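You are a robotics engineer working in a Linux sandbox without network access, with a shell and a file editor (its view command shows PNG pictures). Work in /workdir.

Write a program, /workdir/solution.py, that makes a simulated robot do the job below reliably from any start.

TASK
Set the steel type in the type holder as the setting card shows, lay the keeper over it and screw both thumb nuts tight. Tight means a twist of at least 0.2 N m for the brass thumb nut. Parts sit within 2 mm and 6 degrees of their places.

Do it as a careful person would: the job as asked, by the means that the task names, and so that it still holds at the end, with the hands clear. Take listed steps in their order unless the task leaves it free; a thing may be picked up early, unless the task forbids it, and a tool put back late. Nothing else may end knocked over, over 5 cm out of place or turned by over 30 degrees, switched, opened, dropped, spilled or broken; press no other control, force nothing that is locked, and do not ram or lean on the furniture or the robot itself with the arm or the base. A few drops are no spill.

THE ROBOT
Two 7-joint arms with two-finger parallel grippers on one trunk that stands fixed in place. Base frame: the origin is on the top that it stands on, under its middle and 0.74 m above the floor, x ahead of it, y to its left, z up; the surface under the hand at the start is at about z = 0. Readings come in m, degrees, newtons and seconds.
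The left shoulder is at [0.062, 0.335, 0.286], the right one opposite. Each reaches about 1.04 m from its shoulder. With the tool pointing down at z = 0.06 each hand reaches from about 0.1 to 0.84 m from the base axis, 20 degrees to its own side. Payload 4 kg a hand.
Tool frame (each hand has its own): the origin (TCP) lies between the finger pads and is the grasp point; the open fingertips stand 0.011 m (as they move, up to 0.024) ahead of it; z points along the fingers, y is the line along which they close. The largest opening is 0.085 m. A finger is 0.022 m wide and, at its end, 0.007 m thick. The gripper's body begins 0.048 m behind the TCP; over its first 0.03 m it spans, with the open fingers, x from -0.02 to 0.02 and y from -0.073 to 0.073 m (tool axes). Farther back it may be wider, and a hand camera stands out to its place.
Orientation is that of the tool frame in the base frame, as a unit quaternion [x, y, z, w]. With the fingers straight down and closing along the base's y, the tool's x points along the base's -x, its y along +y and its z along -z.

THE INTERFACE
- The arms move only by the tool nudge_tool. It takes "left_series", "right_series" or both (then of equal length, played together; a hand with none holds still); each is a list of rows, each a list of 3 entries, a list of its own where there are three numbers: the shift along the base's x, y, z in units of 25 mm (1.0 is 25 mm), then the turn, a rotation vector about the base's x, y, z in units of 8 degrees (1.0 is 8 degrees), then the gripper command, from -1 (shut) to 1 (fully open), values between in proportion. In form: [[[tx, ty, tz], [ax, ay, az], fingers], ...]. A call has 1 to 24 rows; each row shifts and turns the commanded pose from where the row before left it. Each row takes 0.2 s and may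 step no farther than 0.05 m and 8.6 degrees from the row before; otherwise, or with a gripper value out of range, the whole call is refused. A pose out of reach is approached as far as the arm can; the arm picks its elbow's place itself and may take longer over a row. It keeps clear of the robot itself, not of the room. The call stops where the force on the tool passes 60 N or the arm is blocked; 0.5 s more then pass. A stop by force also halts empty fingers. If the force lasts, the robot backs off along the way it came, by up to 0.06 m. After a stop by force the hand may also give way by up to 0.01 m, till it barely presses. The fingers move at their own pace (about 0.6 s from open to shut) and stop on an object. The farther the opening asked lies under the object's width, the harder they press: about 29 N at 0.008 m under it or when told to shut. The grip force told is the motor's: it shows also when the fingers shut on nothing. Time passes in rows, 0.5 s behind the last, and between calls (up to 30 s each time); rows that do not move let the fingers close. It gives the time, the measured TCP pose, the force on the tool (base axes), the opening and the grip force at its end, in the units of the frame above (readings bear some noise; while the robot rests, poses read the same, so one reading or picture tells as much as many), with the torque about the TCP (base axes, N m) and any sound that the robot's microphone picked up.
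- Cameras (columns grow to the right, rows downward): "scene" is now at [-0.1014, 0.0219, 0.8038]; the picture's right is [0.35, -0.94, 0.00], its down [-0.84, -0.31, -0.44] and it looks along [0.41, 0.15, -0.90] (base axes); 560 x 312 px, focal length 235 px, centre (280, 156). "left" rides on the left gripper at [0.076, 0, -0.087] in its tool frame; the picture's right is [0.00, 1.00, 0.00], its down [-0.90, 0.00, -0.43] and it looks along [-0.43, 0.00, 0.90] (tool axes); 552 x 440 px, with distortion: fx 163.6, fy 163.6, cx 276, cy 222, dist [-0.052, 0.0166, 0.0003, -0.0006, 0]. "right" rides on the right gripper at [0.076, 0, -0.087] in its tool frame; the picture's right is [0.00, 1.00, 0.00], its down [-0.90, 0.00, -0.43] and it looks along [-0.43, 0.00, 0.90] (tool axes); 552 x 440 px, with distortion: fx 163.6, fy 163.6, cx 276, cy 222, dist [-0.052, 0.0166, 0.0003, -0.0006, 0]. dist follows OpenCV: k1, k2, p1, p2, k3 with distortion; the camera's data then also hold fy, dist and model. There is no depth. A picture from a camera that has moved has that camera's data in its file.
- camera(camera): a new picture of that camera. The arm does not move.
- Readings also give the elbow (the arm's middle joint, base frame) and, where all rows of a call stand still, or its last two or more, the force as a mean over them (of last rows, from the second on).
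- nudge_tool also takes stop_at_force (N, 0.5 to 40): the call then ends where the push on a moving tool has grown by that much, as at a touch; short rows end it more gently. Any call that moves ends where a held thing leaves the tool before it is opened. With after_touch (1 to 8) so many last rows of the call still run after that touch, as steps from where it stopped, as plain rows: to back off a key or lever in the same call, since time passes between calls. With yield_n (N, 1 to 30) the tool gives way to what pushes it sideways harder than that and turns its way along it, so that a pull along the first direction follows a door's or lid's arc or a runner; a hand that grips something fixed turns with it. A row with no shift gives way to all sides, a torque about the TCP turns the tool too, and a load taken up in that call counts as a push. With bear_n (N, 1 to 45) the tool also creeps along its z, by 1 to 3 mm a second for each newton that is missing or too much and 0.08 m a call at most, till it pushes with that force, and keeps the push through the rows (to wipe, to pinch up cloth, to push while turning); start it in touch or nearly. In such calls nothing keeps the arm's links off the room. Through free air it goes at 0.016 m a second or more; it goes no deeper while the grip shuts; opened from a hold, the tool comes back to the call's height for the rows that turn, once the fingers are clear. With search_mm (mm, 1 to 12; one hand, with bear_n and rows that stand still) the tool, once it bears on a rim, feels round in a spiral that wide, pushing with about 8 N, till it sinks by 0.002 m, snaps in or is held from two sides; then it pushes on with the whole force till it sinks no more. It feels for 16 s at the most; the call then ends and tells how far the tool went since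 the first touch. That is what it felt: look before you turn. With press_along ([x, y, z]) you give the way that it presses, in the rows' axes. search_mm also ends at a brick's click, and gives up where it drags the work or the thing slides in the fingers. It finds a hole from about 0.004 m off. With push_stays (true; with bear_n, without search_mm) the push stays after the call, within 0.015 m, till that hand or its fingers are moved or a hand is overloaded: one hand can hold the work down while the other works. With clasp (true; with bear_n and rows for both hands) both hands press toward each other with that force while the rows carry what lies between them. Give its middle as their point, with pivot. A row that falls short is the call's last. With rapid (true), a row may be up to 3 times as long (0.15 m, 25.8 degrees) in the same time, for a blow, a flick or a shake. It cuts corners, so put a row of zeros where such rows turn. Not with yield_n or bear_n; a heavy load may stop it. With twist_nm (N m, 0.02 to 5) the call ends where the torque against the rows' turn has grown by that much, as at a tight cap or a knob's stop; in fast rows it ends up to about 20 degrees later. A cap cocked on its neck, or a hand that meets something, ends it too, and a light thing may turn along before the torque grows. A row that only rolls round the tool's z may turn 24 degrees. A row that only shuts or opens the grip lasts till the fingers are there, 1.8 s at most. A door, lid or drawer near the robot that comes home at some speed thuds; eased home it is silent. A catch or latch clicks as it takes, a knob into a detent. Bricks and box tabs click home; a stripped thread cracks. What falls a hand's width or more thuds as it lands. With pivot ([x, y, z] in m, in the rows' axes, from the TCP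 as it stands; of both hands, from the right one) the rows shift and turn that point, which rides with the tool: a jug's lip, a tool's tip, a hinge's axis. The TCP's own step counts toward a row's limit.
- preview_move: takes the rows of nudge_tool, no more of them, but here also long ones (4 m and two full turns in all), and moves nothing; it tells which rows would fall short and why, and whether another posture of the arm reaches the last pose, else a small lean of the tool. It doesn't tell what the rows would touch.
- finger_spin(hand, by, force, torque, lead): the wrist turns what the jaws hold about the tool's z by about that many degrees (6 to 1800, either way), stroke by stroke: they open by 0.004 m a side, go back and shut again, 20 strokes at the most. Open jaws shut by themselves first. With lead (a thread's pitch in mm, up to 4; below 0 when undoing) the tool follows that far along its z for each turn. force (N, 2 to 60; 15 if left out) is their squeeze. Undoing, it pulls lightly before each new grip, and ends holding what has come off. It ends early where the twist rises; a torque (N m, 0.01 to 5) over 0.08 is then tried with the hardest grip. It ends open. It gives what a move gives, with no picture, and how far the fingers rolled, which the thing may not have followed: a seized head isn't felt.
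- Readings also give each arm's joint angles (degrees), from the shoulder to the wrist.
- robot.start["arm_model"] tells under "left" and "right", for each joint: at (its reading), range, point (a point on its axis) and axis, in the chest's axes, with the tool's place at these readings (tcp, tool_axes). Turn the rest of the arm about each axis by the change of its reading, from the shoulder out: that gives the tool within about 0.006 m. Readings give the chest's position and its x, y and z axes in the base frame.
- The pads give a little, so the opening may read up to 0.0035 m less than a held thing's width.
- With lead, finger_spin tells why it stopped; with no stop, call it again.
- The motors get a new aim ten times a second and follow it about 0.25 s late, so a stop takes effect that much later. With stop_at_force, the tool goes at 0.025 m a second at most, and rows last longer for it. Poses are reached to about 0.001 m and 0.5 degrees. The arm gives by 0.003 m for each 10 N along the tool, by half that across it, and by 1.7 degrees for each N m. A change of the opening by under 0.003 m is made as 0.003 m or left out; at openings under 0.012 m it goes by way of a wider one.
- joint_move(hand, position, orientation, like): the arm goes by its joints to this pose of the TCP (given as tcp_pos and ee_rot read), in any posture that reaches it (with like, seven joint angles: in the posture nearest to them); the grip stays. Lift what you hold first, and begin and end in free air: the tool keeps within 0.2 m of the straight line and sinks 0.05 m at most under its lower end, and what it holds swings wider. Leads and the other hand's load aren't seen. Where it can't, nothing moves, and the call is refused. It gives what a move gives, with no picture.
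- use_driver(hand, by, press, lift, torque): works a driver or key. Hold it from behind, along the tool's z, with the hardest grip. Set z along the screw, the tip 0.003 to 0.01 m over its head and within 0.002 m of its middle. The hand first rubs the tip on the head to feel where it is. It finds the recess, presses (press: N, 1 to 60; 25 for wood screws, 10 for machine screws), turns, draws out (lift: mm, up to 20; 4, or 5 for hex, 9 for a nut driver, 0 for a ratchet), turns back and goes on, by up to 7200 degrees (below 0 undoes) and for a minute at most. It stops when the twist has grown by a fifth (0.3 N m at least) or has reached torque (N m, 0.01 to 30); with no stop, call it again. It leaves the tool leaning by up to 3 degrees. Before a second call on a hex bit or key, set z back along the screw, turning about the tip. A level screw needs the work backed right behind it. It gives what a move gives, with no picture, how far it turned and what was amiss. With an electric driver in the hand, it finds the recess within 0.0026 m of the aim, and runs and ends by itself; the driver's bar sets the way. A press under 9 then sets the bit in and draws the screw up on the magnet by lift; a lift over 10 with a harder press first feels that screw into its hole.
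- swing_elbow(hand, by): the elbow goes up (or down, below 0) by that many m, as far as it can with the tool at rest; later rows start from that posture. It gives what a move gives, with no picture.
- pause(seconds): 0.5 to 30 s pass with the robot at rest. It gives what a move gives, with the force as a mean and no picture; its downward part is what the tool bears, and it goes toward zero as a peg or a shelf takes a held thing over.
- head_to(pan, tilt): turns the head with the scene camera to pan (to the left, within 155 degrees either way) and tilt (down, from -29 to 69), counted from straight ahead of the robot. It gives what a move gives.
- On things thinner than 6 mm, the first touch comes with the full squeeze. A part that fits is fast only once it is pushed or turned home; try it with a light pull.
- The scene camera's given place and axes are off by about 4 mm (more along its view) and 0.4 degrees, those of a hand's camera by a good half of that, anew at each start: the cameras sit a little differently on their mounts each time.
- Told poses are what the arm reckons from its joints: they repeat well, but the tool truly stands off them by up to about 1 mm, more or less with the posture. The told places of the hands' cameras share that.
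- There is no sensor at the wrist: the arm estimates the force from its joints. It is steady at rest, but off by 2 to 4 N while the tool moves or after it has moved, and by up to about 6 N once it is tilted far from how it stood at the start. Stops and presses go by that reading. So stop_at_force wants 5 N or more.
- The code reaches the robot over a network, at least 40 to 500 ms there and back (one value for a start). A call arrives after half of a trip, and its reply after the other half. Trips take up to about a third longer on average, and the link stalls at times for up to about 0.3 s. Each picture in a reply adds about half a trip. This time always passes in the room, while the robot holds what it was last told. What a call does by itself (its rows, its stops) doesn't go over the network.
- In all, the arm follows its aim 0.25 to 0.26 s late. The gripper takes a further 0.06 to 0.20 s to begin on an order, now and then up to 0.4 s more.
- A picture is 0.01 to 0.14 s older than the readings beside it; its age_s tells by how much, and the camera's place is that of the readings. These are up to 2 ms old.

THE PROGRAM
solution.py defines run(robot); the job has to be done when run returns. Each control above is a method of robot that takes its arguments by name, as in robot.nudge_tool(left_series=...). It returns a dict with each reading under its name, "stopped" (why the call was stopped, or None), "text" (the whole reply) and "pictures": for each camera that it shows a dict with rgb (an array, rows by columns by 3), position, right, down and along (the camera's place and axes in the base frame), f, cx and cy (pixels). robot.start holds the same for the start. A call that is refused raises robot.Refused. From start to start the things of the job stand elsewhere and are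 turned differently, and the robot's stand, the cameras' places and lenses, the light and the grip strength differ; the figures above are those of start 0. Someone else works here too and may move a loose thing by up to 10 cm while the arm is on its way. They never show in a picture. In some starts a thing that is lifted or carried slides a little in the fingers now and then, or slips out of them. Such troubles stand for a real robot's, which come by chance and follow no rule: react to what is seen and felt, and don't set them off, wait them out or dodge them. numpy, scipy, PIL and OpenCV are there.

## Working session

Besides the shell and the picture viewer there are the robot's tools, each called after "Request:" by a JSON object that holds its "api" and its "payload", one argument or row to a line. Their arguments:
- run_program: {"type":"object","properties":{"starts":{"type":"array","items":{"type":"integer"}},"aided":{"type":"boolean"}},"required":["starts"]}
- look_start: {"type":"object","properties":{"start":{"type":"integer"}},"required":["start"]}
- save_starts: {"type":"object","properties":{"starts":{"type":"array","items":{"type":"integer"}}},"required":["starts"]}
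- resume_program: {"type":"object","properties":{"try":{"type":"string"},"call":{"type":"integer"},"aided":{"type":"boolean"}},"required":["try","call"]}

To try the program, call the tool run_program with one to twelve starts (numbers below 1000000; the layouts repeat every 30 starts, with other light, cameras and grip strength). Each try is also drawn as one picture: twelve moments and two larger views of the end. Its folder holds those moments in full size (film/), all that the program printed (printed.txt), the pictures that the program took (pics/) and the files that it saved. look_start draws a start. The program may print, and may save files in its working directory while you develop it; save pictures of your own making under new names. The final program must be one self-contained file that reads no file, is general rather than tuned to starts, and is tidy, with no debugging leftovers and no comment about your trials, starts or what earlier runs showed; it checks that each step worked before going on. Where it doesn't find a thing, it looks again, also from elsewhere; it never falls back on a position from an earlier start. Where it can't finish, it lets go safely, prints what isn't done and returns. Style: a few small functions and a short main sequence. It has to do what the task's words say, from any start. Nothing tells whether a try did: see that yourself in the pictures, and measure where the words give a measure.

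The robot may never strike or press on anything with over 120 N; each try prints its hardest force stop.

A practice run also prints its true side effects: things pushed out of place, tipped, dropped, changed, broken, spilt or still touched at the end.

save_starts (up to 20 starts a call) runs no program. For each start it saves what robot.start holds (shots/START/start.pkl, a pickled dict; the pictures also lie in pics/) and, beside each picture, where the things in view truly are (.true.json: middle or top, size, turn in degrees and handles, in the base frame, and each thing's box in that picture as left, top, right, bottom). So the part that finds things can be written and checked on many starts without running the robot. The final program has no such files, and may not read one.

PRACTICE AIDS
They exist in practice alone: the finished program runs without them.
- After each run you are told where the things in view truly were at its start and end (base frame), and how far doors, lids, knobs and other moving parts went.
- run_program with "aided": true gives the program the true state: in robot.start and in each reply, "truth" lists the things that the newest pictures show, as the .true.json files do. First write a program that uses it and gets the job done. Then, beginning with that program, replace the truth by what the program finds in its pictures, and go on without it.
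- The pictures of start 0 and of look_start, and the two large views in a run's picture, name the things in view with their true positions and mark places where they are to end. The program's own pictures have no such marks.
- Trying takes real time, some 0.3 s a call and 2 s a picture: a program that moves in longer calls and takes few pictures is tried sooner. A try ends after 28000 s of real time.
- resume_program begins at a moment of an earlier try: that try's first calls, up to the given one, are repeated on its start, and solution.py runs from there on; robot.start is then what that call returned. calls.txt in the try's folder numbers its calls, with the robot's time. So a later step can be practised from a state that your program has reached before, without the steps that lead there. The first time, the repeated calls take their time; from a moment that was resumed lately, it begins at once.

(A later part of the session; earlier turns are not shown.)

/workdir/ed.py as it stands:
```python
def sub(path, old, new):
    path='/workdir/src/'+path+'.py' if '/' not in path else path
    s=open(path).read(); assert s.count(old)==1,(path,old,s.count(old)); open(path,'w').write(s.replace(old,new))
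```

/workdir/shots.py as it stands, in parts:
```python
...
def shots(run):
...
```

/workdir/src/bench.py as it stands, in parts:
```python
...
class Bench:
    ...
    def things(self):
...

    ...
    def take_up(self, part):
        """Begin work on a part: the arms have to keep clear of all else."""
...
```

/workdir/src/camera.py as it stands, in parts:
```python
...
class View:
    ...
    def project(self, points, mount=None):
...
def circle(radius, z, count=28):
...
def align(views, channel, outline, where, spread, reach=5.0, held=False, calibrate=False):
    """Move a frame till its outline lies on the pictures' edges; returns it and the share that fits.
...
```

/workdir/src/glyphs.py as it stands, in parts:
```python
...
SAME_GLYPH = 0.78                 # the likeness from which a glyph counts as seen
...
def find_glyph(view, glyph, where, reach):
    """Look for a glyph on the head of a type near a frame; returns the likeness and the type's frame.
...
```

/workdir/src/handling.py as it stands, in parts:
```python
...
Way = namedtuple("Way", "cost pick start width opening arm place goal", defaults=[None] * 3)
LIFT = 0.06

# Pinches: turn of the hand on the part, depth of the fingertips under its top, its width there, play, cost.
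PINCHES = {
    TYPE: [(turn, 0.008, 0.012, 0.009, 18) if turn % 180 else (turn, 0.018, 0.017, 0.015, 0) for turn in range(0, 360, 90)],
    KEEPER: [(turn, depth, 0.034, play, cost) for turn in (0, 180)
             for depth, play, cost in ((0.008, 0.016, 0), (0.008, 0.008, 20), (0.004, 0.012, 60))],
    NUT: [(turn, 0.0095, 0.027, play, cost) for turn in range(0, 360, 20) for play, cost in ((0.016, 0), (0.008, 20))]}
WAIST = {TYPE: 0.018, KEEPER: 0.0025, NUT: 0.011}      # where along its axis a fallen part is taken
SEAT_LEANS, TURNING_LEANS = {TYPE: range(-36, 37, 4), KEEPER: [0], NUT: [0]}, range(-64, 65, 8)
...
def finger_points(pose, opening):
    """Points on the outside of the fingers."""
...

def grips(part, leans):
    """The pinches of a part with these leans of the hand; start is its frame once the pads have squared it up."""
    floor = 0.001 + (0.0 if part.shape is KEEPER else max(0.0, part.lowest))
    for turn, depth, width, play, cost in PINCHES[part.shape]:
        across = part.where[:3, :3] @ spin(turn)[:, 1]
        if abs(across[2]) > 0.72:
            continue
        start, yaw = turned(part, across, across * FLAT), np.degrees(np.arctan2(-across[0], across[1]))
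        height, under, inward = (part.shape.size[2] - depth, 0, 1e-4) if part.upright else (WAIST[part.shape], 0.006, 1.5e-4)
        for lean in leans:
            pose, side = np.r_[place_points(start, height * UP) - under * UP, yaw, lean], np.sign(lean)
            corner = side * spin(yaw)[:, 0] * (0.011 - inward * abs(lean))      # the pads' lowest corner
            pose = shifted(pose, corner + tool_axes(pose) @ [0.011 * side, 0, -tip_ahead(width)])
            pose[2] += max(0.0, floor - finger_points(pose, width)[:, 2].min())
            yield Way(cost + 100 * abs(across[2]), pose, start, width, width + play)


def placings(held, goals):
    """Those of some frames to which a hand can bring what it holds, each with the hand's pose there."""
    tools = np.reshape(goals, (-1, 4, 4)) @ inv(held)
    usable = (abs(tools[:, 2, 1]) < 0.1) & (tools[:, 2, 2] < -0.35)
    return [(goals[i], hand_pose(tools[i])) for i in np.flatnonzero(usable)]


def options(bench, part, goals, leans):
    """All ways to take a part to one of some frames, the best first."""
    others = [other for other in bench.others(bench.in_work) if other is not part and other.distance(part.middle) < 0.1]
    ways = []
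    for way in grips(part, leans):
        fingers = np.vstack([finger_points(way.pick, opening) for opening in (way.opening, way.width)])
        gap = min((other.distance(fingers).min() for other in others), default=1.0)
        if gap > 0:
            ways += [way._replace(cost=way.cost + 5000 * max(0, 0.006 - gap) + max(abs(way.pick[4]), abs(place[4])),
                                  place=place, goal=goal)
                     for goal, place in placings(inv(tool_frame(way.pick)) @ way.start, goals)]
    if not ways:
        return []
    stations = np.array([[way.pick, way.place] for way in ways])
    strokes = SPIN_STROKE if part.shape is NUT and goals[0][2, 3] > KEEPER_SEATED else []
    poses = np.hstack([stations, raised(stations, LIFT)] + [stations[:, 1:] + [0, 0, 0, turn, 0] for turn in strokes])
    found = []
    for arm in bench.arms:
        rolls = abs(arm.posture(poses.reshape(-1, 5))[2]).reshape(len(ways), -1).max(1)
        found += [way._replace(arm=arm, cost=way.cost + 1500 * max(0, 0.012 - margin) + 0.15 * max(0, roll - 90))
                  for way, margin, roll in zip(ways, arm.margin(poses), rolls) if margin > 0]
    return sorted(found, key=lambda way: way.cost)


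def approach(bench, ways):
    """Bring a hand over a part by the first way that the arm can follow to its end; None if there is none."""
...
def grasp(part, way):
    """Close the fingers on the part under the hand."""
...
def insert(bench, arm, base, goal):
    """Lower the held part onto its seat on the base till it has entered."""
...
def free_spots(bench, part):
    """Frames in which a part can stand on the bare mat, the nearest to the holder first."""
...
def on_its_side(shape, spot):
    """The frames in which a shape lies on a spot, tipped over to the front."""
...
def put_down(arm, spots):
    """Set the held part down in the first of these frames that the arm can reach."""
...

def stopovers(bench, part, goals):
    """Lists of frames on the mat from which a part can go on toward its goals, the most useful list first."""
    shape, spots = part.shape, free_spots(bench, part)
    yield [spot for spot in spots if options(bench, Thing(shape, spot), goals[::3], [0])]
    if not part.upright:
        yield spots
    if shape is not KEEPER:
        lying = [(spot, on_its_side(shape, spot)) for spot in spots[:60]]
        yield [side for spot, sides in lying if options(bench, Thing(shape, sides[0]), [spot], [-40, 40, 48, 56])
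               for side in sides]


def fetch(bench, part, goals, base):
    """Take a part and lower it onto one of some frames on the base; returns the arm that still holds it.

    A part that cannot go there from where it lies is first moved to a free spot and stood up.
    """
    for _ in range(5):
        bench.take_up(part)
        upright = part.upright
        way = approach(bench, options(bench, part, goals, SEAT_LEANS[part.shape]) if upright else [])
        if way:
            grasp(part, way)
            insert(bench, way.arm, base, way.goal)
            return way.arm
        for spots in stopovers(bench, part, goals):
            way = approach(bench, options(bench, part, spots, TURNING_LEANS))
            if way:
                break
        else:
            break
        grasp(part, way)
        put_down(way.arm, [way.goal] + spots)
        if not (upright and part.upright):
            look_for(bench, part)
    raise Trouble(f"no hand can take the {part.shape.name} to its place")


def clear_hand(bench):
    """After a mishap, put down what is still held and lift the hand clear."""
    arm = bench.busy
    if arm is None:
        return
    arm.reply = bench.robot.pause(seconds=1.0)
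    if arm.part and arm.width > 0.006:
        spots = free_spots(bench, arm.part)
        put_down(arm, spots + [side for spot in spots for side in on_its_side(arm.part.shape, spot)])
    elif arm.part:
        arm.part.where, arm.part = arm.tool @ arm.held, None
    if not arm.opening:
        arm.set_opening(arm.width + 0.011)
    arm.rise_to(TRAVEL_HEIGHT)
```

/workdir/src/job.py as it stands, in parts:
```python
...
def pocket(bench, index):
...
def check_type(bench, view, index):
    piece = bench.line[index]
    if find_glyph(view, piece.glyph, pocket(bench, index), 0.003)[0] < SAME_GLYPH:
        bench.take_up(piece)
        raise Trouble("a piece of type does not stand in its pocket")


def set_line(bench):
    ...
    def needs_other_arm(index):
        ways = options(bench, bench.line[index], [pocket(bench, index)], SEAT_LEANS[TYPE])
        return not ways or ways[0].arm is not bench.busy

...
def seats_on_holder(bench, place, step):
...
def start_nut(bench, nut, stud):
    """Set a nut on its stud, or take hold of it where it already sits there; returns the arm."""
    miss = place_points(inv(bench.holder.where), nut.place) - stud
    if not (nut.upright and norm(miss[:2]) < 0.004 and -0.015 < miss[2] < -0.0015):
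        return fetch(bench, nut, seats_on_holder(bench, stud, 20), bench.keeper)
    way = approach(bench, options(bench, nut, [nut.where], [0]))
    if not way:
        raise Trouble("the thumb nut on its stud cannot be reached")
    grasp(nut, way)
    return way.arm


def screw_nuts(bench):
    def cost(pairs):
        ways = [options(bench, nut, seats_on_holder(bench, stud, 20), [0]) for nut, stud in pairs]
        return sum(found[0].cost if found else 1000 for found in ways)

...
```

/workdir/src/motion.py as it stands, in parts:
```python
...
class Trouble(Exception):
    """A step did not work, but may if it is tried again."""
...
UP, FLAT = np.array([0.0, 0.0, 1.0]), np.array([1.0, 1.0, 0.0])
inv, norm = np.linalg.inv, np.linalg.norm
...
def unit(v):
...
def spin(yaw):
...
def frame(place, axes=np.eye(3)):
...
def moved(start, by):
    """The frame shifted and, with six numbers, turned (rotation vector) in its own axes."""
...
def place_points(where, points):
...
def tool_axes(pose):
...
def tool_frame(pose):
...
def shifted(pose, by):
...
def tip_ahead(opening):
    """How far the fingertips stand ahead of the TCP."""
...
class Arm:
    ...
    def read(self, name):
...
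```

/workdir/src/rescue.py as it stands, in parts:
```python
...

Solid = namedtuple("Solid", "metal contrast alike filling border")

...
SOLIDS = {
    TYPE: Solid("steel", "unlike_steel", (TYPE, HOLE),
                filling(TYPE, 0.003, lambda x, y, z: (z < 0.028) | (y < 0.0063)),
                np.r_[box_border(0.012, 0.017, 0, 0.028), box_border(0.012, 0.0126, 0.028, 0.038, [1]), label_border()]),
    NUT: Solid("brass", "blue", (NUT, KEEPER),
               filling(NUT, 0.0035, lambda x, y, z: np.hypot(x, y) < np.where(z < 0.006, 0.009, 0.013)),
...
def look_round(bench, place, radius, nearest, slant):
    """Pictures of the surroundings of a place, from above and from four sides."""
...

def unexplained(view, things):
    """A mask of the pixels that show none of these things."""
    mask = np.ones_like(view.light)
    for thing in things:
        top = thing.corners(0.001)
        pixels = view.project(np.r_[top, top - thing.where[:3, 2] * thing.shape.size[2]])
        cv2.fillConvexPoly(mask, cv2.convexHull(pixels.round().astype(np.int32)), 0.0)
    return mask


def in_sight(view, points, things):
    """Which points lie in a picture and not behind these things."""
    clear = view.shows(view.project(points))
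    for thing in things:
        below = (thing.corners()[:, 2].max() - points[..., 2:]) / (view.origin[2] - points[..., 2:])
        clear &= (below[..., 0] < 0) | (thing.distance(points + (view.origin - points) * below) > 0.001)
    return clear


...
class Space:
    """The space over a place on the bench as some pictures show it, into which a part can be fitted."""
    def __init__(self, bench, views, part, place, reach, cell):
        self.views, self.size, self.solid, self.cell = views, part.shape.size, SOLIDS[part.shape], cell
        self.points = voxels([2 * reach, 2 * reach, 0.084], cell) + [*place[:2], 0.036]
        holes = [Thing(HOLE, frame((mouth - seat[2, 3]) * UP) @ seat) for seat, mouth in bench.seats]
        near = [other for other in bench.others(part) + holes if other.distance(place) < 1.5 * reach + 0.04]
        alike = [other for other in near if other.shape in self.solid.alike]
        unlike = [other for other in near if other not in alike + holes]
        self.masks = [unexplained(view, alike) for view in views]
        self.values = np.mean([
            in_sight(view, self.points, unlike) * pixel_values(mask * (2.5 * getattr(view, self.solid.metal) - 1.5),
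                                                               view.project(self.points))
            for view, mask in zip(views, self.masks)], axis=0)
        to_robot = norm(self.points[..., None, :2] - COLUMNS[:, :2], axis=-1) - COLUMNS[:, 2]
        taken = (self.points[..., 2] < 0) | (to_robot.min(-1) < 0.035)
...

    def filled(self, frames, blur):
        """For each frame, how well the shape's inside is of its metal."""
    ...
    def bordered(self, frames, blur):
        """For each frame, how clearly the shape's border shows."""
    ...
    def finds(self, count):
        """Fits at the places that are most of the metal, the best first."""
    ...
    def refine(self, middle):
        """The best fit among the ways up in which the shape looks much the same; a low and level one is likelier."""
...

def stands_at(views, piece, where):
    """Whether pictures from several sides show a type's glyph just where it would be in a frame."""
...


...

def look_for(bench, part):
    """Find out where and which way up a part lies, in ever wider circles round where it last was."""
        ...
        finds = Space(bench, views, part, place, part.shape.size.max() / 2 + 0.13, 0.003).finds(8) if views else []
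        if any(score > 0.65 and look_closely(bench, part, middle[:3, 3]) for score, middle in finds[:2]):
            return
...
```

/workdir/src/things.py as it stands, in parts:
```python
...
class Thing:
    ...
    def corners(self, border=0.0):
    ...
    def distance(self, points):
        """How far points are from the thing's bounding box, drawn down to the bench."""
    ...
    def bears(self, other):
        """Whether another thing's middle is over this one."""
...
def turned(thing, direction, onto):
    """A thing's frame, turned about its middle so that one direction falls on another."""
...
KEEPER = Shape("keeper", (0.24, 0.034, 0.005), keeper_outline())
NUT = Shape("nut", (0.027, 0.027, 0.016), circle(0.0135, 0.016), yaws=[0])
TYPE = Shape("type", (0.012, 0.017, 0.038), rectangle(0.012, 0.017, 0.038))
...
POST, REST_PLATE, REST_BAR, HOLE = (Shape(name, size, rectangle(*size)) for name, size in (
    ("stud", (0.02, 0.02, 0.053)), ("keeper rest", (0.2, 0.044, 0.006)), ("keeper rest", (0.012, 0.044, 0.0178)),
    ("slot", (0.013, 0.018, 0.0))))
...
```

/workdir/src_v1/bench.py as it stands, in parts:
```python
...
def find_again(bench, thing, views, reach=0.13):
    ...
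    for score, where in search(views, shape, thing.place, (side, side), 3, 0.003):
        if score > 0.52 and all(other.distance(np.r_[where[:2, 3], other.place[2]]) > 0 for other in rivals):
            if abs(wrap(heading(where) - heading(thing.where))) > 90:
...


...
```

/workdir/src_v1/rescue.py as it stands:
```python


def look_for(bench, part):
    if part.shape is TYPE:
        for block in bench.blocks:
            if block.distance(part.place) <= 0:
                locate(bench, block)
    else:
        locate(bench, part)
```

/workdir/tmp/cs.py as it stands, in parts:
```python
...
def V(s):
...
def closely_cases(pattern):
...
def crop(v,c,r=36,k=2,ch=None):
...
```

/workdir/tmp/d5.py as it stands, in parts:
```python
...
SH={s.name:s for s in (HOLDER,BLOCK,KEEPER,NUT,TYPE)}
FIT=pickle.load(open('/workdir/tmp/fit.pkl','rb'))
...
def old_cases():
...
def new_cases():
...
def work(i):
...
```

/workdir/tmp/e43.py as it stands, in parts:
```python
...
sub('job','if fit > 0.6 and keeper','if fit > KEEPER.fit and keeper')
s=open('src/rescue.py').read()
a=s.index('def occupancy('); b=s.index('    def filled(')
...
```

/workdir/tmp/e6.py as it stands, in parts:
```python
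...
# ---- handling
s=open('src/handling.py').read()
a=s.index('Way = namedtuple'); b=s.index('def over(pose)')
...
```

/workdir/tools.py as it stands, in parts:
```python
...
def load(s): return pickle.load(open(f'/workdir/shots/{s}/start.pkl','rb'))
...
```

```bash
cd /workdir; cat > both.sh <<'EOF'
#!/bin/bash
# runs a script twice (halves 0 and 1) under a memory limit
ulimit -v 1900000; s=$1; shift
timeout 540 ./py $s 0 "$@" > tmp/o0.txt 2>&1 & timeout 540 ./py $s 1 "$@" > tmp/o1.txt 2>&1; wait
EOF
chmod +x both.sh; ./both.sh tmp/d5.py; sort -k2,3 tmp/o0.txt tmp/o1.txt
```

```text
9.6         keeper THERE err   1.8 border 0.70 filled 0.88 z 19 tilt 0/0 yaw 99/-82.0 t 15
3.5         nut    THERE err   4.8 border 0.81 filled 0.46 z 12 tilt 180/180 yaw -134/160.0 t 7
9.5         nut    THERE err   1.2 border 0.88 filled 0.44 z 8 tilt 0/0 yaw -171/-109.0 t 7
3.0         type   THERE err   1.9 border 0.93 filled 0.85 z 6 tilt 90/90 yaw 1/-47.0 t 9
3.1         type   THERE err   1.2 border 0.72 filled 0.75 z 42 tilt 0/0 yaw -82/-87.0 t 9
3.2         type   THERE err   0.9 border 0.78 filled 0.82 z 6 tilt 90/90 yaw 70/-75.0 t 9
3.3         type   THERE err   2.7 border 0.44 filled 0.68 z 30 tilt 90/90 yaw -24/22.0 t 10
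3.4         type   THERE err   0.5 border 0.81 filled 0.70 z 6 tilt 90/90 yaw -95/102.0 t 9
9.0         type   THERE err   0.8 border 0.77 filled 0.89 z 8 tilt 90/90 yaw -33/-35.0 t 9
9.1         type   THERE err   0.7 border 0.84 filled 0.87 z 6 tilt 90/90 yaw 154/-78.0 t 10
9.2         type   THERE err   1.7 border 0.79 filled 0.83 z 22 tilt 90/90 yaw 15/62.0 t 9
9.3         type   THERE err   0.4 border 0.87 filled 0.75 z 32 tilt 90/90 yaw -105/-104.0 t 9
9.4         type   THERE err   0.3 border 0.73 filled 0.72 z 19 tilt 28/27 yaw 35/32.0 t 9
19.6        keeper THERE err   2.1 border 0.73 filled 0.86 z 19 tilt 180/180 yaw -102/-103.0 t 13
23.7        keeper THERE err   1.0 border 0.75 filled 0.69 z 13 tilt 143/140 yaw -84/-84.0 t 14
23.6        nut    THERE err   2.2 border 0.88 filled 0.68 z 9 tilt 180/180 yaw -124/101.0 t 7
19.0        type   THERE err   0.6 border 1.00 filled 0.57 z 19 tilt 0/0 yaw -96/-95.0 t 10
19.1        type   THERE err   0.8 border 0.78 filled 0.60 z 34 tilt 0/0 yaw -103/-97.0 t 10
19.2        type   THERE err   1.6 border 0.79 filled 0.83 z 7 tilt 89/90 yaw 109/24.0 t 10
19.3        type   THERE err   0.9 border 0.74 filled 0.63 z 41 tilt 0/0 yaw -95/-91.0 t 10
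19.4        type   THERE err   1.0 border 0.81 filled 0.74 z 6 tilt 90/90 yaw -93/-162.0 t 9
23.0        type   THERE err   1.4 border 0.51 filled 0.17 z 28 tilt 90/90 yaw -149/-24.0 t 10
23.1        type   THERE err   0.9 border 0.92 filled 0.65 z 19 tilt 0/0 yaw -94/-91.0 t 10
23.2        type   THERE err   0.8 border 0.81 filled 0.86 z 20 tilt 90/90 yaw -72/86.0 t 9
23.3        type   THERE err   1.3 border 0.56 filled 0.78 z 29 tilt 90/90 yaw 178/0.0 t 10
23.4        type   THERE err   1.2 border 0.62 filled 0.84 z 5 tilt 90/90 yaw 14/-108.0 t 10
23.5        type   THERE err   8.6 border 0.25 filled 0.57 z 20 tilt 151/119 yaw 89/-94.0 t 9
030_4:89    keeper THERE err   2.4 border 0.83 filled 0.89 z 18 tilt 151/26 yaw -86/-86.0 t 13
029_5:53    type   THERE err   2.6 border 0.43 filled 0.42 z 20 tilt 90/74 yaw 136/-126.0 t 10
029_5:60    type   THERE err   2.1 border 0.59 filled 0.67 z 6 tilt 90/90 yaw -55/44.0 t 9
030_0:58    type   THERE err   0.1 border 0.95 filled 0.88 z 6 tilt 90/90 yaw -27/91.0 t 9
030_2:57    type   THERE err   1.3 border 0.77 filled 0.84 z 5 tilt 90/90 yaw -87/-54.0 t 9
030_2:64    type   THERE err   0.6 border 0.74 filled 0.88 z 6 tilt 90/90 yaw 39/-54.0 t 9
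030_6:25    type   THERE err   8.5 border 0.27 filled 0.08 z 28 tilt 90/91 yaw 32/90.0 t 9
030_6:38    type   THERE err   2.1 border 0.82 filled 0.86 z 6 tilt 90/90 yaw -175/93.0 t 9
030_7:36    type   THERE err   0.2 border 0.87 filled 0.88 z 6 tilt 90/90 yaw 130/10.0 t 9
030_7:56    type   THERE err   1.1 border 1.13 filled 0.54 z 19 tilt 0/0 yaw 176/175.0 t 9
030_0:24    type   absent err  88.2 border 0.03 filled -0.04 z 23 tilt 90/90 yaw -178/91.0 t 10
030_0:30    type   absent err  99.1 border -0.04 filled -0.07 z 20 tilt 90/90 yaw 178/91.0 t 10
030_0:36    type   absent err  99.5 border -0.06 filled -0.07 z 20 tilt 90/90 yaw 171/91.0 t 10
030_0:42    type   absent err 123.0 border -0.04 filled -0.08 z 22 tilt 90/90 yaw 0/91.0 t 10
030_7:26    type   absent err  11.9 border 0.25 filled 0.22 z 7 tilt 180/90 yaw -174/10.0 t 9
030_8:83    type   absent err 999.0 border 0.03 filled -0.01 z 26 tilt 90/None yaw -91/None t 9
030_8:90    type   absent err 999.0 border -0.04 filled -0.07 z 20 tilt 90/None yaw -178/None t 9
029_20:75   nut    THERE err   5.4 border 0.43 filled 0.42 z 62 tilt 180/0 yaw 81/83.0 t 7
029_19:25   type   THERE err   3.1 border 0.18 filled 0.19 z 22 tilt 90/73 yaw -98/-99.0 t 9
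029_19:55   type   THERE err   0.6 border 0.91 filled 0.86 z 6 tilt 90/90 yaw 146/91.0 t 10
029_19:79   type   THERE err   0.5 border 0.88 filled 0.83 z 6 tilt 90/90 yaw -11/69.0 t 10
030_10:20   type   THERE err   1.5 border 0.50 filled 0.65 z 7 tilt 90/90 yaw -166/-70.0 t 10
030_10:30   type   THERE err   0.1 border 0.29 filled 0.91 z 6 tilt 90/90 yaw -41/-70.0 t 9
030_10:35   type   THERE err   0.5 border 0.37 filled 0.91 z 6 tilt 90/90 yaw -105/-70.0 t 10
029_19:45   type   absent err   1.2 border 0.72 filled -0.91 z 7 tilt 90/90 yaw -7/91.0 t 10
029_19:69   type   absent err  85.9 border -0.02 filled -0.34 z 29 tilt 133/90 yaw 5/69.0 t 10
030_10:61   type   absent err  20.1 border -0.02 filled 0.32 z 19 tilt 90/90 yaw -6/-70.0 t 9
030_10:66   type   absent err  21.4 border 0.32 filled -0.01 z 22 tilt 94/90 yaw -5/-70.0 t 9
030_10:183  type   THERE err   0.4 border 0.67 filled 0.92 z 6 tilt 90/90 yaw -9/-70.0 t 9
030_10:112  type   absent err  26.2 border 0.10 filled 0.01 z 13 tilt 117/90 yaw -140/-70.0 t 9
030_10:136  type   absent err  18.6 border 0.07 filled 0.21 z 18 tilt 90/90 yaw -4/-70.0 t 9
```

```bash
cd /workdir; cat > tmp/d6.py <<'EOF'
import sys; sys.path.insert(0,'/workdir/tmp')
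from d5 import *
import itertools
def draw(v,shape,w,c,mask,r=42,k=2.4):
    im=crop(v,c,r,k); p0=v.project(np.array(c))
    mk=cv2.resize(cv2.getRectSubPix(mask,(2*r,2*r),(float(p0[0]),float(p0[1]))),im.shape[:2][::-1])
    im[...,2]=np.minimum(255,im[...,2]+50*(1-mk))
    B=SOLIDS[shape].border; P=place_points(w,B[:,0]); d=unit(v.origin-P); on=(np.sum(d*(B[:,2]@w[:3,:3].T),1)>.1)&(np.sum(d*(B[:,3]@w[:3,:3].T),1)<.1)
    for q in (v.project(P[on])-p0+r)*k: cv2.circle(im,tuple(q.round().astype(int).tolist()),1,(255,0,0),-1)
    return im
rows=[]
for name,b,part,t,place,views in itertools.chain(old_cases(),new_cases()):
    if name in sys.argv[1:]:
        sh=part.shape; S=Space(b,views,part,place,sh.size.max()/2+.025,.0025 if sh is KEEPER else .0015)
        m=S.refine(S.finds(3)[0][1]); print(name)
        ims=[draw(v,sh,moved(m,-sh.size*UP/2),t['centre'],mk) for v,mk in zip(views,S.masks)]; rows.append(np.hstack(ims+[ims[0]*0]*(5-len(ims))))
cv2.imwrite('tmp/v.png',np.vstack(rows)[...,::-1])
EOF
timeout 300 ./py tmp/d6.py 23.5 23.0 030_6:25 029_19:25 029_5:53
```

```text
23.0
23.5
029_19:25
029_5:53
030_6:25
```

View /workdir/tmp/v.png

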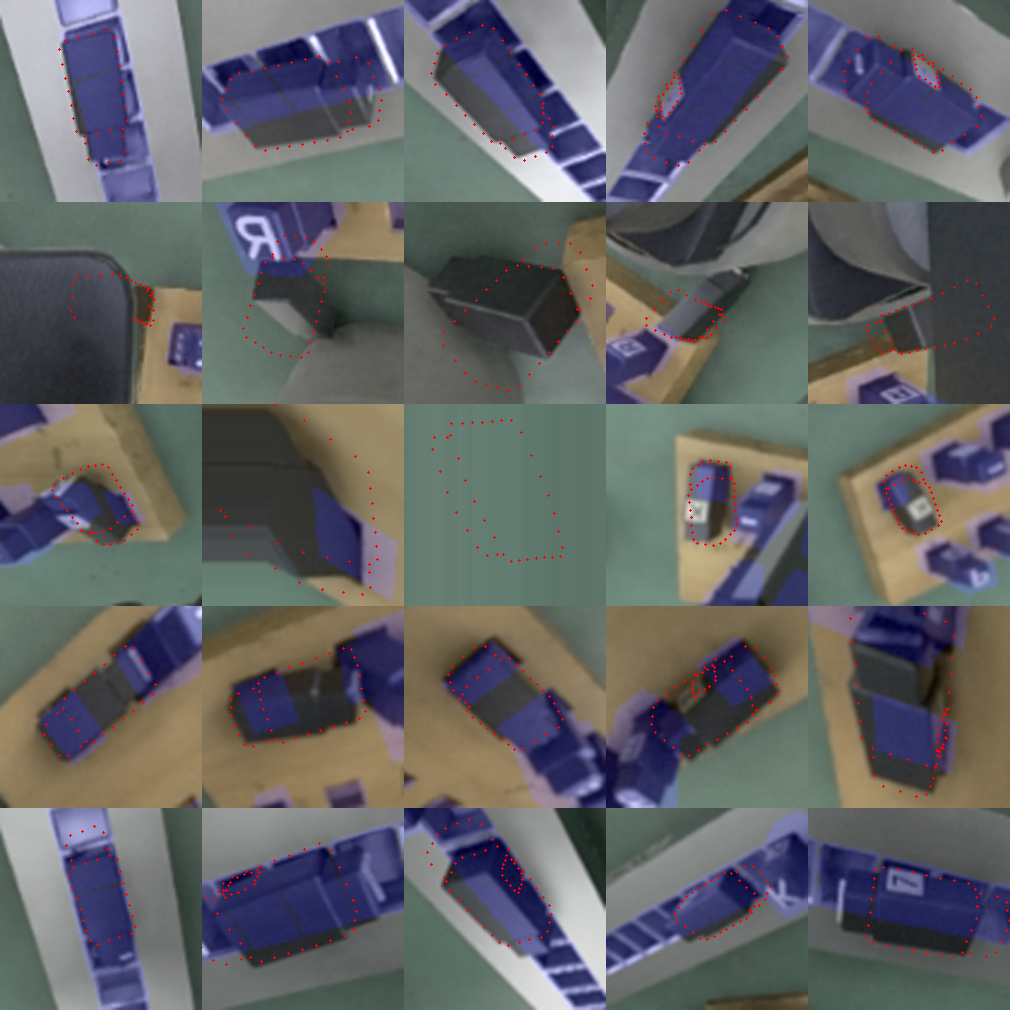

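```bash
cd /workdir; cat > tmp/e44.py <<'EOF'
from ed import sub
sub('rescue','''    """A mask of the pixels that show none of these things."""
    mask = np.ones_like(view.light)
    for thing in things:
''','''    """How much each pixel counts: not at all if it shows one of these things, and less if it may show a hole."""
    mask = np.ones_like(view.light)
    for thing in sorted(things, key=lambda thing: thing.shape is not HOLE):
''')
sub('rescue','astype(np.int32)), 0.0)','astype(np.int32)), HW * (thing.shape is HOLE))')
sub('rescue','Solid = namedtuple','import os; HW=float(os.environ.get("HW",.35))\nSolid = namedtuple')
EOF
./py tmp/e44.py; C="23.0 3.3 23.3 9.3 030_6:25 029_19:25 029_5:53 030_0:24 030_0:30 030_0:36 030_0:42 030_8:83 030_8:90 030_10:61 030_10:66 030_10:112 030_10:136"; for w in 0.3 0.55; do HW=$w ./both.sh tmp/d5.py $C; echo $w; sort -k2,3 tmp/o0.txt tmp/o1.txt; done
```

```text
0.3
3.3         type   THERE err   2.7 border 0.42 filled 0.69 z 30 tilt 90/90 yaw -20/22.0 t 11
9.3         type   THERE err   0.6 border 0.88 filled 0.79 z 31 tilt 90/90 yaw -105/-104.0 t 11
23.0        type   THERE err   1.4 border 0.53 filled 0.41 z 28 tilt 90/90 yaw -85/-24.0 t 10
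23.3        type   THERE err   1.4 border 0.59 filled 0.83 z 29 tilt 90/90 yaw -63/0.0 t 11
029_5:53    type   THERE err   2.3 border 0.61 filled 0.50 z 21 tilt 82/74 yaw -176/-126.0 t 10
030_6:25    type   THERE err   9.3 border 0.35 filled 0.27 z 28 tilt 90/91 yaw -11/90.0 t 11
030_0:24    type   absent err  89.2 border 0.07 filled 0.02 z 23 tilt 90/90 yaw -3/91.0 t 11
030_0:30    type   absent err 100.7 border 0.11 filled 0.00 z 23 tilt 91/90 yaw -2/91.0 t 11
030_0:36    type   absent err 109.0 border 0.09 filled 0.06 z 27 tilt 90/90 yaw -180/91.0 t 10
030_0:42    type   absent err 121.5 border 0.05 filled 0.05 z 25 tilt 90/90 yaw 176/91.0 t 10
030_8:83    type   absent err 999.0 border 0.14 filled -0.02 z 22 tilt 90/None yaw -180/None t 11
030_8:90    type   absent err 999.0 border 0.02 filled -0.07 z 19 tilt 90/None yaw -1/None t 11
029_19:25   type   THERE err   1.4 border 0.23 filled 0.21 z 23 tilt 90/73 yaw 84/-99.0 t 11
030_10:61   type   absent err  20.3 border -0.02 filled 0.31 z 19 tilt 90/90 yaw -5/-70.0 t 9
030_10:66   type   absent err  21.4 border 0.32 filled -0.01 z 22 tilt 94/90 yaw -5/-70.0 t 11
030_10:112  type   absent err  22.0 border -0.03 filled 0.15 z 17 tilt 0/90 yaw 0/-70.0 t 10
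030_10:136  type   absent err  18.7 border 0.07 filled 0.21 z 18 tilt 90/90 yaw -4/-70.0 t 11
0.55
3.3         type   THERE err   2.7 border 0.42 filled 0.70 z 30 tilt 90/90 yaw 24/22.0 t 11
9.3         type   THERE err   0.4 border 0.90 filled 0.81 z 32 tilt 90/90 yaw -105/-104.0 t 11
23.0        type   THERE err   1.3 border 0.55 filled 0.61 z 28 tilt 90/90 yaw 169/-24.0 t 11
23.3        type   THERE err   1.5 border 0.61 filled 0.89 z 29 tilt 90/90 yaw -180/0.0 t 12
029_5:53    type   THERE err   1.9 border 0.65 filled 0.60 z 21 tilt 82/74 yaw -179/-126.0 t 11
030_6:25    type   THERE err   2.7 border 0.46 filled 0.40 z 28 tilt 90/91 yaw -16/90.0 t 11
030_0:24    type   absent err  88.3 border 0.27 filled 0.09 z 23 tilt 91/90 yaw -0/91.0 t 11
030_0:30    type   absent err 100.5 border 0.23 filled 0.04 z 22 tilt 87/90 yaw 2/91.0 t 11
030_0:36    type   absent err 109.0 border 0.22 filled 0.19 z 27 tilt 90/90 yaw -54/91.0 t 11
030_0:42    type   absent err 121.5 border 0.14 filled 0.16 z 25 tilt 90/90 yaw 174/91.0 t 12
030_8:83    type   absent err 999.0 border 0.26 filled 0.02 z 22 tilt 92/None yaw 1/None t 11
030_8:90    type   absent err 999.0 border 0.23 filled -0.02 z 21 tilt 86/None yaw 2/None t 10
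029_19:25   type   THERE err   1.2 border 0.25 filled 0.24 z 23 tilt 90/73 yaw 83/-99.0 t 12
030_10:61   type   absent err  20.3 border -0.02 filled 0.31 z 19 tilt 90/90 yaw -5/-70.0 t 12
030_10:66   type   absent err  52.4 border 0.32 filled -0.00 z 22 tilt 89/90 yaw 2/-70.0 t 13
030_10:112  type   absent err  80.2 border 0.24 filled 0.02 z 22 tilt 89/90 yaw -180/-70.0 t 12
030_10:136  type   absent err  18.9 border 0.06 filled 0.21 z 19 tilt 90/90 yaw -4/-70.0 t 11
```

```bash
cd /workdir; cat > tmp/e45.py <<'EOF'
from ed import sub
sub('rescue','import os; HW=float(os.environ.get("HW",.35))\n','')
sub('rescue','HW * (thing.shape is HOLE)','0.5 * (thing.shape is HOLE)')
s=open('src/rescue.py').read()
a=s.index('def stands_at(')
s=s[:a]+'''def find_standing(bench, views, piece, place):
    """The frame, its last one or a free seat near a place, in which pictures from several sides show a type's glyph."""
    others = [other for other in bench.others(piece) if other.shape is TYPE]
    for where in [piece.where] + [seat for seat, _ in bench.seats]:
        if norm((where[:3, 3] - place) * FLAT) < 0.04 and not any(other.bears(Thing(TYPE, where)) for other in others):
            if sum(find_glyph(view, piece.glyph, where, 0.0025)[0] > SAME_GLYPH for view in views) >= 0.6 * len(views):
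                return where
    return None


def settle(bench, views, part, middle):
    """A part's frame from the fit of its middle, with what is known of how such a part can lie."""
    shape, others = part.shape, bench.others(part)
    on_stud = shape is NUT and any(other.shape is POST and other.bears(Thing(shape, middle)) for other in others)
    if middle[2, 2] < 0 and (shape is KEEPER or on_stud):
        middle = moved(middle, [0, 0, 2 * WAIST[shape] - shape.size[2], 180, 0, 0])
    found = Thing(shape, moved(middle, -shape.size * UP / 2))
    if found.upright and shape is not TYPE:
        found.where = align(views, shape.edge, shape.outline, found.where, [0.002, 0.002, 0.003, 0, 0, 1])[0]
    sunk = [other.corners()[0, 2] - found.lowest for other in others if other.bears(found)] + [-found.lowest]
    return frame(max([0.0] + [depth for depth in sunk if depth < 0.004]) * UP) @ found.where


def look_closely(bench, part, place):
    """Look for a part at a place from close by, twice if in doubt, and note its frame; returns whether it is there."""
    shape, views, reach = part.shape, [], part.shape.size.max() / 2 + 0.025
    for least in (0.85, 0.5):
        views += look_round(bench, place, reach - 0.01, 0.125, 0.9)
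        if len(views) < 3:
            continue
        standing = find_standing(bench, views, part, place) if shape is TYPE else None
        if standing is not None:
            part.where = standing
            return True
        space = Space(bench, views, part, place, reach + 0.01, 0.0025 if shape is KEEPER else 0.0015)
        middle = space.refine(space.finds(3)[0][1])
        scores = np.r_[space.bordered(middle[None], 0), space.filled(middle[None], 0)]
        if scores.min() < 0.12 or np.max(abs(middle[:2, 3] - place[:2])) > reach - 0.005:
            break
        if scores.min() > 0.2 and scores.sum() > least:
            part.where = settle(bench, views, part, middle)
            return True
    return False


'''+s[s.index('def look_for('):]
open('src/rescue.py','w').write(s)
EOF
./py tmp/e45.py; cat > tmp/d7.py <<'EOF'
import sys; sys.path.insert(0,'/workdir/tmp')
from d5 import *
half=int(sys.argv[1]); i=0
def far_old():
    for run in ('027_start3','027_start9','027_start19','027_start23'):
        S=pickle.load(open(f'/workdir/runs/{run}/shots.pkl','rb')); D=pickle.load(open(f'/workdir/runs/{run}/drops.pkl','rb')); done={}
        for k,d in enumerate(D):
            name=f'{run[9:]}.{k}'; T=[Thing(SH[n],w,gl) for n,w,gl in d['things']]; part=T[d['index']]
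            for j,w in done.items(): T[j].where=w
            if name in FIT: done[d['index']]=FIT[name]
            if name=='19.5': continue
            b,_=mk2(int(run[9:])); b.holder,b.keeper,b.blocks,b.nuts,b.line,b.spare=T[0],T[1],T[2:4],T[4:6],T[6:],[]
            yield name,b,part,d['truth'],lambda: [V(s) for s in S[d['far'][0]:d['far'][1]]]
for i,(name,b,part,t,views) in enumerate(far_old()):
    if i%2==half:
        t0=time.time(); F=Space(b,views(),part,part.middle*[1,1,0],.13+part.shape.size.max()/2,.003).finds(8)
        print(name,part.shape.name,' '.join(f"{f[0]:.2f}{'*' if norm(f[1][:3,3]-t['centre'])<.014 else ''}" for f in F[:5]),round(time.time()-t0),flush=True)
EOF
./both.sh tmp/d7.py; sort -k2,2 tmp/o0.txt tmp/o1.txt
```

```text
19.6 keeper 1.78* 1.77* 1.77* 1.75* 1.75* 16
23.7 keeper 1.59* 1.59* 1.58* 1.58* 1.57* 15
9.6 keeper 1.60* 1.59* 1.57* 1.57* 1.56* 17
23.6 nut 1.60* 0.43 0.43 0.42 0.41 7
3.5 nut 1.41* 0.16 0.15 0.15 0.13 7
9.5 nut 1.23* 0.15 0.13 0.13 -0.11 6
19.0 type 1.56* 0.29 0.27 0.27 0.26 8
19.1 type 0.65* 0.10 0.08 0.08 0.08 14
19.2 type 1.66* 0.15 0.14 0.13 0.12 8
19.3 type 1.22* 1.20* 1.17* 0.11 0.11 9
19.4 type 1.57* 0.23 0.22 0.21 0.14 8
23.0 type 0.99* 0.97* 0.87* 0.33 0.32 8
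23.1 type 1.30* 0.27 0.27 0.26 0.26 8
23.2 type 1.70* 0.64 0.54 0.23 0.22 8
23.3 type 1.48* 1.30* 1.29* 1.27* 0.16 8
23.4 type 1.63* 1.48* 0.32 0.27 0.27 8
23.5 type 1.13* 1.02* 0.78* 0.42 0.39 8
3.0 type 1.77* 0.29 0.29 0.25 0.22 9
3.1 type 1.67* 1.44* 1.43* 0.29 0.25 10
3.2 type 1.70* 1.68 1.66 0.26 0.25 10
3.3 type 1.58 1.32* 1.16* 0.98* 0.69 10
3.4 type 1.55* 1.47* 0.63 0.56 0.19 9
9.0 type 1.74* 1.72* 0.28 0.28 0.28 9
9.1 type 1.62* 1.49* 0.20 0.19 0.18 9
9.2 type 1.55* 1.46* 0.12 0.08 0.08 8
9.3 type 1.34* 1.28* 0.69* 0.19 0.15 8
9.4 type 1.63* 1.03 0.87 0.27 0.24 9
```

```bash
cd /workdir; cat > tmp/d8.py <<'EOF'
import sys; sys.path.insert(0,'/workdir/tmp')
import d5
from d5 import *
half=int(sys.argv[1]); i=0
W='029_9:82 029_9:92 029_9:133 029_9:163 029_9:107 029_20:75 029_20:94 029_22:90 030_0:145 030_1:115 030_8:217 030_8:207 030_1:105 030_8:190'.split()
for name,b,sh,part,place,views,res in closely_cases(sorted({f"runs/{w[:3]}_start{w[4:].split(':')[0]}" for w in W})):
    if name in W:
        i+=1
        if i%2==half:
            if name!='029_9:107': b.nuts=[n for n in b.nuts if norm((n.place-place)[:2])>.03]
            b.line=[]
            d5.CASES=[(name,b,Thing(NUT,np.eye(4)),dict(centre=place,yaw=0),place,views)]; print(work(0),flush=True)
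EOF
./both.sh tmp/d8.py; sort tmp/o0.txt tmp/o1.txt
```

```text
029_20:75   nut    THERE err  32.3 border 0.43 filled 0.42 z 62 tilt 180/None yaw 81/0 t 6
029_20:94   nut    THERE err  27.1 border 0.42 filled 0.36 z 57 tilt 0/None yaw -126/0 t 6
029_22:90   nut    THERE err  36.7 border 0.91 filled 0.96 z 8 tilt 0/None yaw -38/0 t 6
029_9:107   nut    THERE err   5.4 border 0.06 filled -0.00 z 9 tilt 0/None yaw -9/0 t 6
029_9:133   nut    THERE err   1.7 border 0.24 filled 0.08 z 49 tilt 0/None yaw 114/0 t 7
029_9:163   nut    THERE err   5.8 border 0.27 filled 0.08 z 50 tilt 0/None yaw 178/0 t 8
029_9:82    nut    THERE err  19.5 border 0.29 filled 0.10 z 49 tilt 0/None yaw -86/0 t 6
029_9:92    nut    THERE err   6.9 border 0.21 filled 0.09 z 50 tilt 0/None yaw -33/0 t 6
030_0:145   nut    THERE err   0.8 border 0.68 filled 0.70 z 10 tilt 180/None yaw 43/0 t 8
030_1:105   nut    THERE err  39.7 border -0.01 filled -0.31 z 9 tilt 90/None yaw -18/0 t 8
030_1:115   nut    THERE err   3.1 border 0.65 filled 0.68 z 11 tilt 180/None yaw -155/0 t 8
030_8:190   nut    THERE err 125.3 border 0.04 filled -1.00 z 89 tilt 0/None yaw -179/0 t 7
030_8:207   nut    THERE err  26.9 border -0.05 filled -0.37 z 7 tilt 90/None yaw 161/0 t 8
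030_8:217   nut    THERE err   0.8 border 0.82 filled 0.93 z 9 tilt 180/None yaw 167/0 t 8
```

```bash
cd /workdir; cat > tmp/e46.py <<'EOF'
from ed import sub
s=open('src/rescue.py').read()
a=s.index('def unexplained('); b=s.index('def in_sight(')
s=s[:a]+'''def pixel_weights(view, things, alike):
    """How much each pixel counts: less if it shows one of these things, whose shapes look alike."""
    weights = np.ones_like(view.light)
    for thing in sorted(things, key=lambda thing: -alike[thing.shape]):
        top = thing.corners(0.001)
        pixels = view.project(np.r_[top, top - thing.where[:3, 2] * thing.shape.size[2]])
        cv2.fillConvexPoly(weights, cv2.convexHull(pixels.round().astype(np.int32)), alike[thing.shape])
    return weights


'''+s[b:]
s=s.replace('(TYPE, HOLE),','{TYPE: 0.0, HOLE: 0.5},').replace('(NUT, KEEPER),','{NUT: 0.0, KEEPER: 0.5},').replace('(NUT,),','{NUT: 0.0},')
s=s.replace('unexplained(view, alike)','pixel_weights(view, alike, self.solid.alike)').replace('score > 0.65','score > 0.5')
open('src/rescue.py','w').write(s)
s=open('tmp/d8.py').read()
s=s.replace("W='029_9:82 029_9:92 029_9:133 029_9:163 029_9:107 029_20:75 029_20:94 029_22:90 030_0:145 030_1:115 030_8:217 030_8:207 030_1:105 030_8:190'","W='029_9:82 029_9:92 029_9:133 029_9:163 029_20:75 029_20:94'")
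s+='''            for dy in (-.06,-.1):
                p=place+[0,dy,0]; d5.CASES=[(name+'F',b,Thing(NUT,np.eye(4)),dict(centre=p,yaw=0),p,views)]; print(work(0),flush=True)
'''
open('tmp/d8.py','w').write(s)
EOF
./py tmp/e46.py; ./both.sh tmp/d8.py; sort tmp/o0.txt tmp/o1.txt
```

```text
029_20:75   nut    THERE err  31.8 border 0.61 filled 0.64 z 62 tilt 180/None yaw 120/0 t 8
029_20:75F  nut    THERE err  17.3 border 0.05 filled 0.08 z 34 tilt 90/None yaw -84/0 t 8
029_20:75F  nut    THERE err  25.2 border 0.06 filled 0.15 z 32 tilt 90/None yaw -91/0 t 8
029_20:94   nut    THERE err  31.8 border 0.63 filled 0.64 z 62 tilt 180/None yaw 14/0 t 7
029_20:94F  nut    THERE err  18.8 border 0.07 filled 0.14 z 34 tilt 90/None yaw -95/0 t 8
029_20:94F  nut    THERE err  20.2 border 0.13 filled 0.23 z 34 tilt 90/None yaw -93/0 t 7
029_9:133   nut    THERE err   7.5 border 0.45 filled 0.38 z 57 tilt 180/None yaw -87/0 t 7
029_9:133F  nut    THERE err  27.4 border 0.13 filled 0.21 z 36 tilt 90/None yaw -90/0 t 7
029_9:133F  nut    THERE err  30.2 border 0.12 filled 0.16 z 35 tilt 90/None yaw -90/0 t 7
029_9:163   nut    THERE err   1.8 border 0.48 filled 0.36 z 57 tilt 180/None yaw -159/0 t 7
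029_9:163F  nut    THERE err  32.0 border 0.08 filled 0.19 z 37 tilt 90/None yaw 80/0 t 7
029_9:163F  nut    THERE err  32.1 border 0.11 filled 0.09 z 36 tilt 90/None yaw -87/0 t 7
029_9:82    nut    THERE err  19.8 border 0.49 filled 0.31 z 50 tilt 0/None yaw -169/0 t 7
029_9:82F   nut    THERE err   8.5 border 0.12 filled 0.10 z 34 tilt 90/None yaw -95/0 t 7
029_9:82F   nut    THERE err  13.3 border 0.11 filled 0.12 z 34 tilt 90/None yaw 88/0 t 7
029_9:92    nut    THERE err   1.3 border 0.45 filled 0.38 z 57 tilt 180/None yaw -34/0 t 7
029_9:92F   nut    THERE err  33.3 border 0.16 filled 0.18 z 36 tilt 90/None yaw -87/0 t 7
029_9:92F   nut    THERE err  35.7 border 0.17 filled 0.18 z 31 tilt 90/None yaw 55/0 t 7
```

```bash
cd /workdir; cat > tmp/e47.py <<'EOF'
from ed import sub
s=open('src/handling.py').read()
a=s.index('def grips('); b=s.index('def placings(')
s=s[:a]+'''def squared_up(part, across):
    """A part's frame once pads that close along a direction have levelled that, and the hand's yaw for it."""
    return turned(part, across, across * FLAT), np.degrees(np.arctan2(-across[0], across[1]))


def grips(part, leans):
    """The proper pinches of a part with these leans of the hand."""
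    floor, ways = 0.001 + (0.0 if part.shape is KEEPER else max(0.0, part.lowest)), []
    for turn, depth, width, play, cost in PINCHES[part.shape]:
        across = part.where[:3, :3] @ spin(turn)[:, 1]
        if abs(across[2]) > STEEPEST:
            continue
        start, yaw = squared_up(part, across)
        height, under, inward = ((part.shape.size[2] - depth, 0, 1e-4) if part.upright
                                 else (WAIST[part.shape], 0.006, 1.5e-4))
        for lean in leans:
            pose, side = np.r_[place_points(start, height * UP) - under * UP, yaw, lean], np.sign(lean)
            corner = side * spin(yaw)[:, 0] * (0.011 - inward * abs(lean))      # the pads' lowest corner
            pose = shifted(pose, corner + tool_axes(pose) @ [0.011 * side, 0, -tip_ahead(width)])
            pose[2] += max(0.0, floor - finger_points(pose, width)[:, 2].min())
            ways.append(Way(cost + 100 * abs(across[2]), pose, start, width, width + play))
    return ways


def odd_grips(part, chance):
    """Pinches for a part in a tight place: along any of its axes, off its middle, shallow or with little play."""
    points = place_points(part.where, [point * [1, 1, height] for point in part.shape.outline[:, :3]
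                                       for height in np.linspace(0, 1, 14)])
    lines = [(spin(pinch[0])[:, 1], pinch[2]) for pinch in PINCHES[part.shape]]
    lines += [(side * UP, part.shape.size[2]) for side in (-1, 1)]
    lines = [(across, width) for line, width in lines if abs((across := part.where[:3, :3] @ line)[2]) < STEEPEST]
    ways = []
    for _ in range(3000):
        (across, width), tip = lines[chance.integers(len(lines))], points[chance.integers(len(points))]
        start, yaw = squared_up(part, across)
        pose = np.r_[tip + spin(yaw)[:, 0] * chance.uniform(-0.008, 0.008), yaw, chance.normal(0, 18)]
        x, y, z = place_points(inv(tool_frame(pose)), points).T
        pose = shifted(pose, tool_axes(pose) @ [0, (y.min() + y.max()) / 2, -tip_ahead(width)])
        under_pads, play = (abs(x) < 0.009) & (z < -0.003), chance.uniform(0.005, 0.014)
        if under_pads.any() and np.ptp(y[under_pads]) > np.ptp(y) - 0.0005 and finger_points(pose, width)[:, 2].min() > 0:
            off_middle = abs(np.mean(x)) / part.shape.size.max() ** 0.5
            cost = 400 * off_middle + 5000 * max(0, 0.009 + z[under_pads].min()) + 3000 * (0.014 - play)
            ways.append(Way(cost, pose, start, width, np.ptp(y) + play))
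    return ways


'''+s[b:]
a=s.index('def options('); b=s.index('    if not ways:\n        return []')
s=s[:a]+'''def options(bench, part, goals, pinches):
    """The ways to take a part to one of some frames with the best of these pinches, the best first."""
    reach = part.shape.size.max() / 2 + 0.08
    others = [other for other in bench.others(bench.in_work) if other.distance(part.middle) < reach]
    clear, ways = [], []
    for way in pinches:
        fingers = np.vstack([finger_points(way.pick, opening) for opening in (way.opening, way.width)])
        gap = min((other.distance(fingers).min() for other in others), default=1.0)
        if gap > 0:
            clear.append(way._replace(cost=way.cost + 5000 * max(0, 0.006 - gap)))
    for way in sorted(clear, key=lambda way: way.cost)[:120]:
        ways += [way._replace(cost=way.cost + max(abs(way.pick[4]), abs(place[4])), place=place, goal=goal)
                 for goal, place in placings(inv(tool_frame(way.pick)) @ way.start, goals)]
'''+s[b:]
a=s.index('def stopovers('); b=s.index('def clear_hand(')
s=s[:a]+'''def stopovers(bench, part, goals):
    """Frames on the mat that bring a part nearer to its goals, with the pinches to take it there; the best first."""
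    def leads_on(where, onward, leans):
        there = Thing(part.shape, where)
        return bool(options(bench, there, onward, grips(there, leans)))

    shape, spots, proper = part.shape, free_spots(bench, part), grips(part, TURNING_LEANS)
    handy = [spot for spot in spots if leads_on(spot, goals[::3], [0])]
    yield handy, proper
    if part.where[2, 2] > STEEPEST or shape is KEEPER:
        yield handy, odd_grips(part, bench.chance)
        yield spots, proper + odd_grips(part, bench.chance)
        return
    yield spots, proper
    lying = [side for spot in spots[:60] if leads_on((sides := on_its_side(shape, spot))[0], [spot], [-40, 40, 48, 56])
             for side in sides]
    yield lying, proper
    upside_down = [moved(spot, [0, 0, shape.size[2], 180, 0, 0]) for spot in spots]
    yield lying if part.where[2, 2] > -STEEPEST else upside_down, odd_grips(part, bench.chance)


def fetch(bench, part, goals, base):
    """Take a part and lower it onto one of some frames on the base; returns the arm that still holds it.

    A part that cannot go there from where it lies is first moved to a free spot and stood up.
    """
    for _ in range(5):
        bench.take_up(part)
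        upright = part.upright
        way = upright and approach(bench, options(bench, part, goals, grips(part, SEAT_LEANS[part.shape])))
        if way:
            grasp(part, way)
            insert(bench, way.arm, base, way.goal)
            return way.arm
        for spots, pinches in stopovers(bench, part, goals):
            way = approach(bench, options(bench, part, spots, pinches))
            if way:
                break
        else:
            break
        grasp(part, way)
        put_down(way.arm, [way.goal] + spots)
        if not (upright and part.upright):
            look_for(bench, part)
    raise Trouble(f"no hand can take the {part.shape.name} to its place")


'''+s[b:]
s=s.replace('LIFT = 0.06\n','LIFT = 0.06\nSTEEPEST = 0.72                   # the sine of the steepest line along which a part can be pinched\n')
open('src/handling.py','w').write(s)
sub('job','''        ways = options(bench, bench.line[index], [pocket(bench, index)], SEAT_LEANS[TYPE])
''','''        piece = bench.line[index]
        ways = options(bench, piece, [pocket(bench, index)], grips(piece, SEAT_LEANS[TYPE]))
''')
sub('job','options(bench, nut, [nut.where], [0])','options(bench, nut, [nut.where], grips(nut, [0]))')
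sub('job','seats_on_holder(bench, stud, 20), [0]) for','seats_on_holder(bench, stud, 20), grips(nut, [0])) for')
EOF
./py tmp/e47.py; grep -n "others = " src/handling.py
```

```text
85:    others = [other for other in bench.others(bench.in_work) if other.distance(part.middle) < reach]
```

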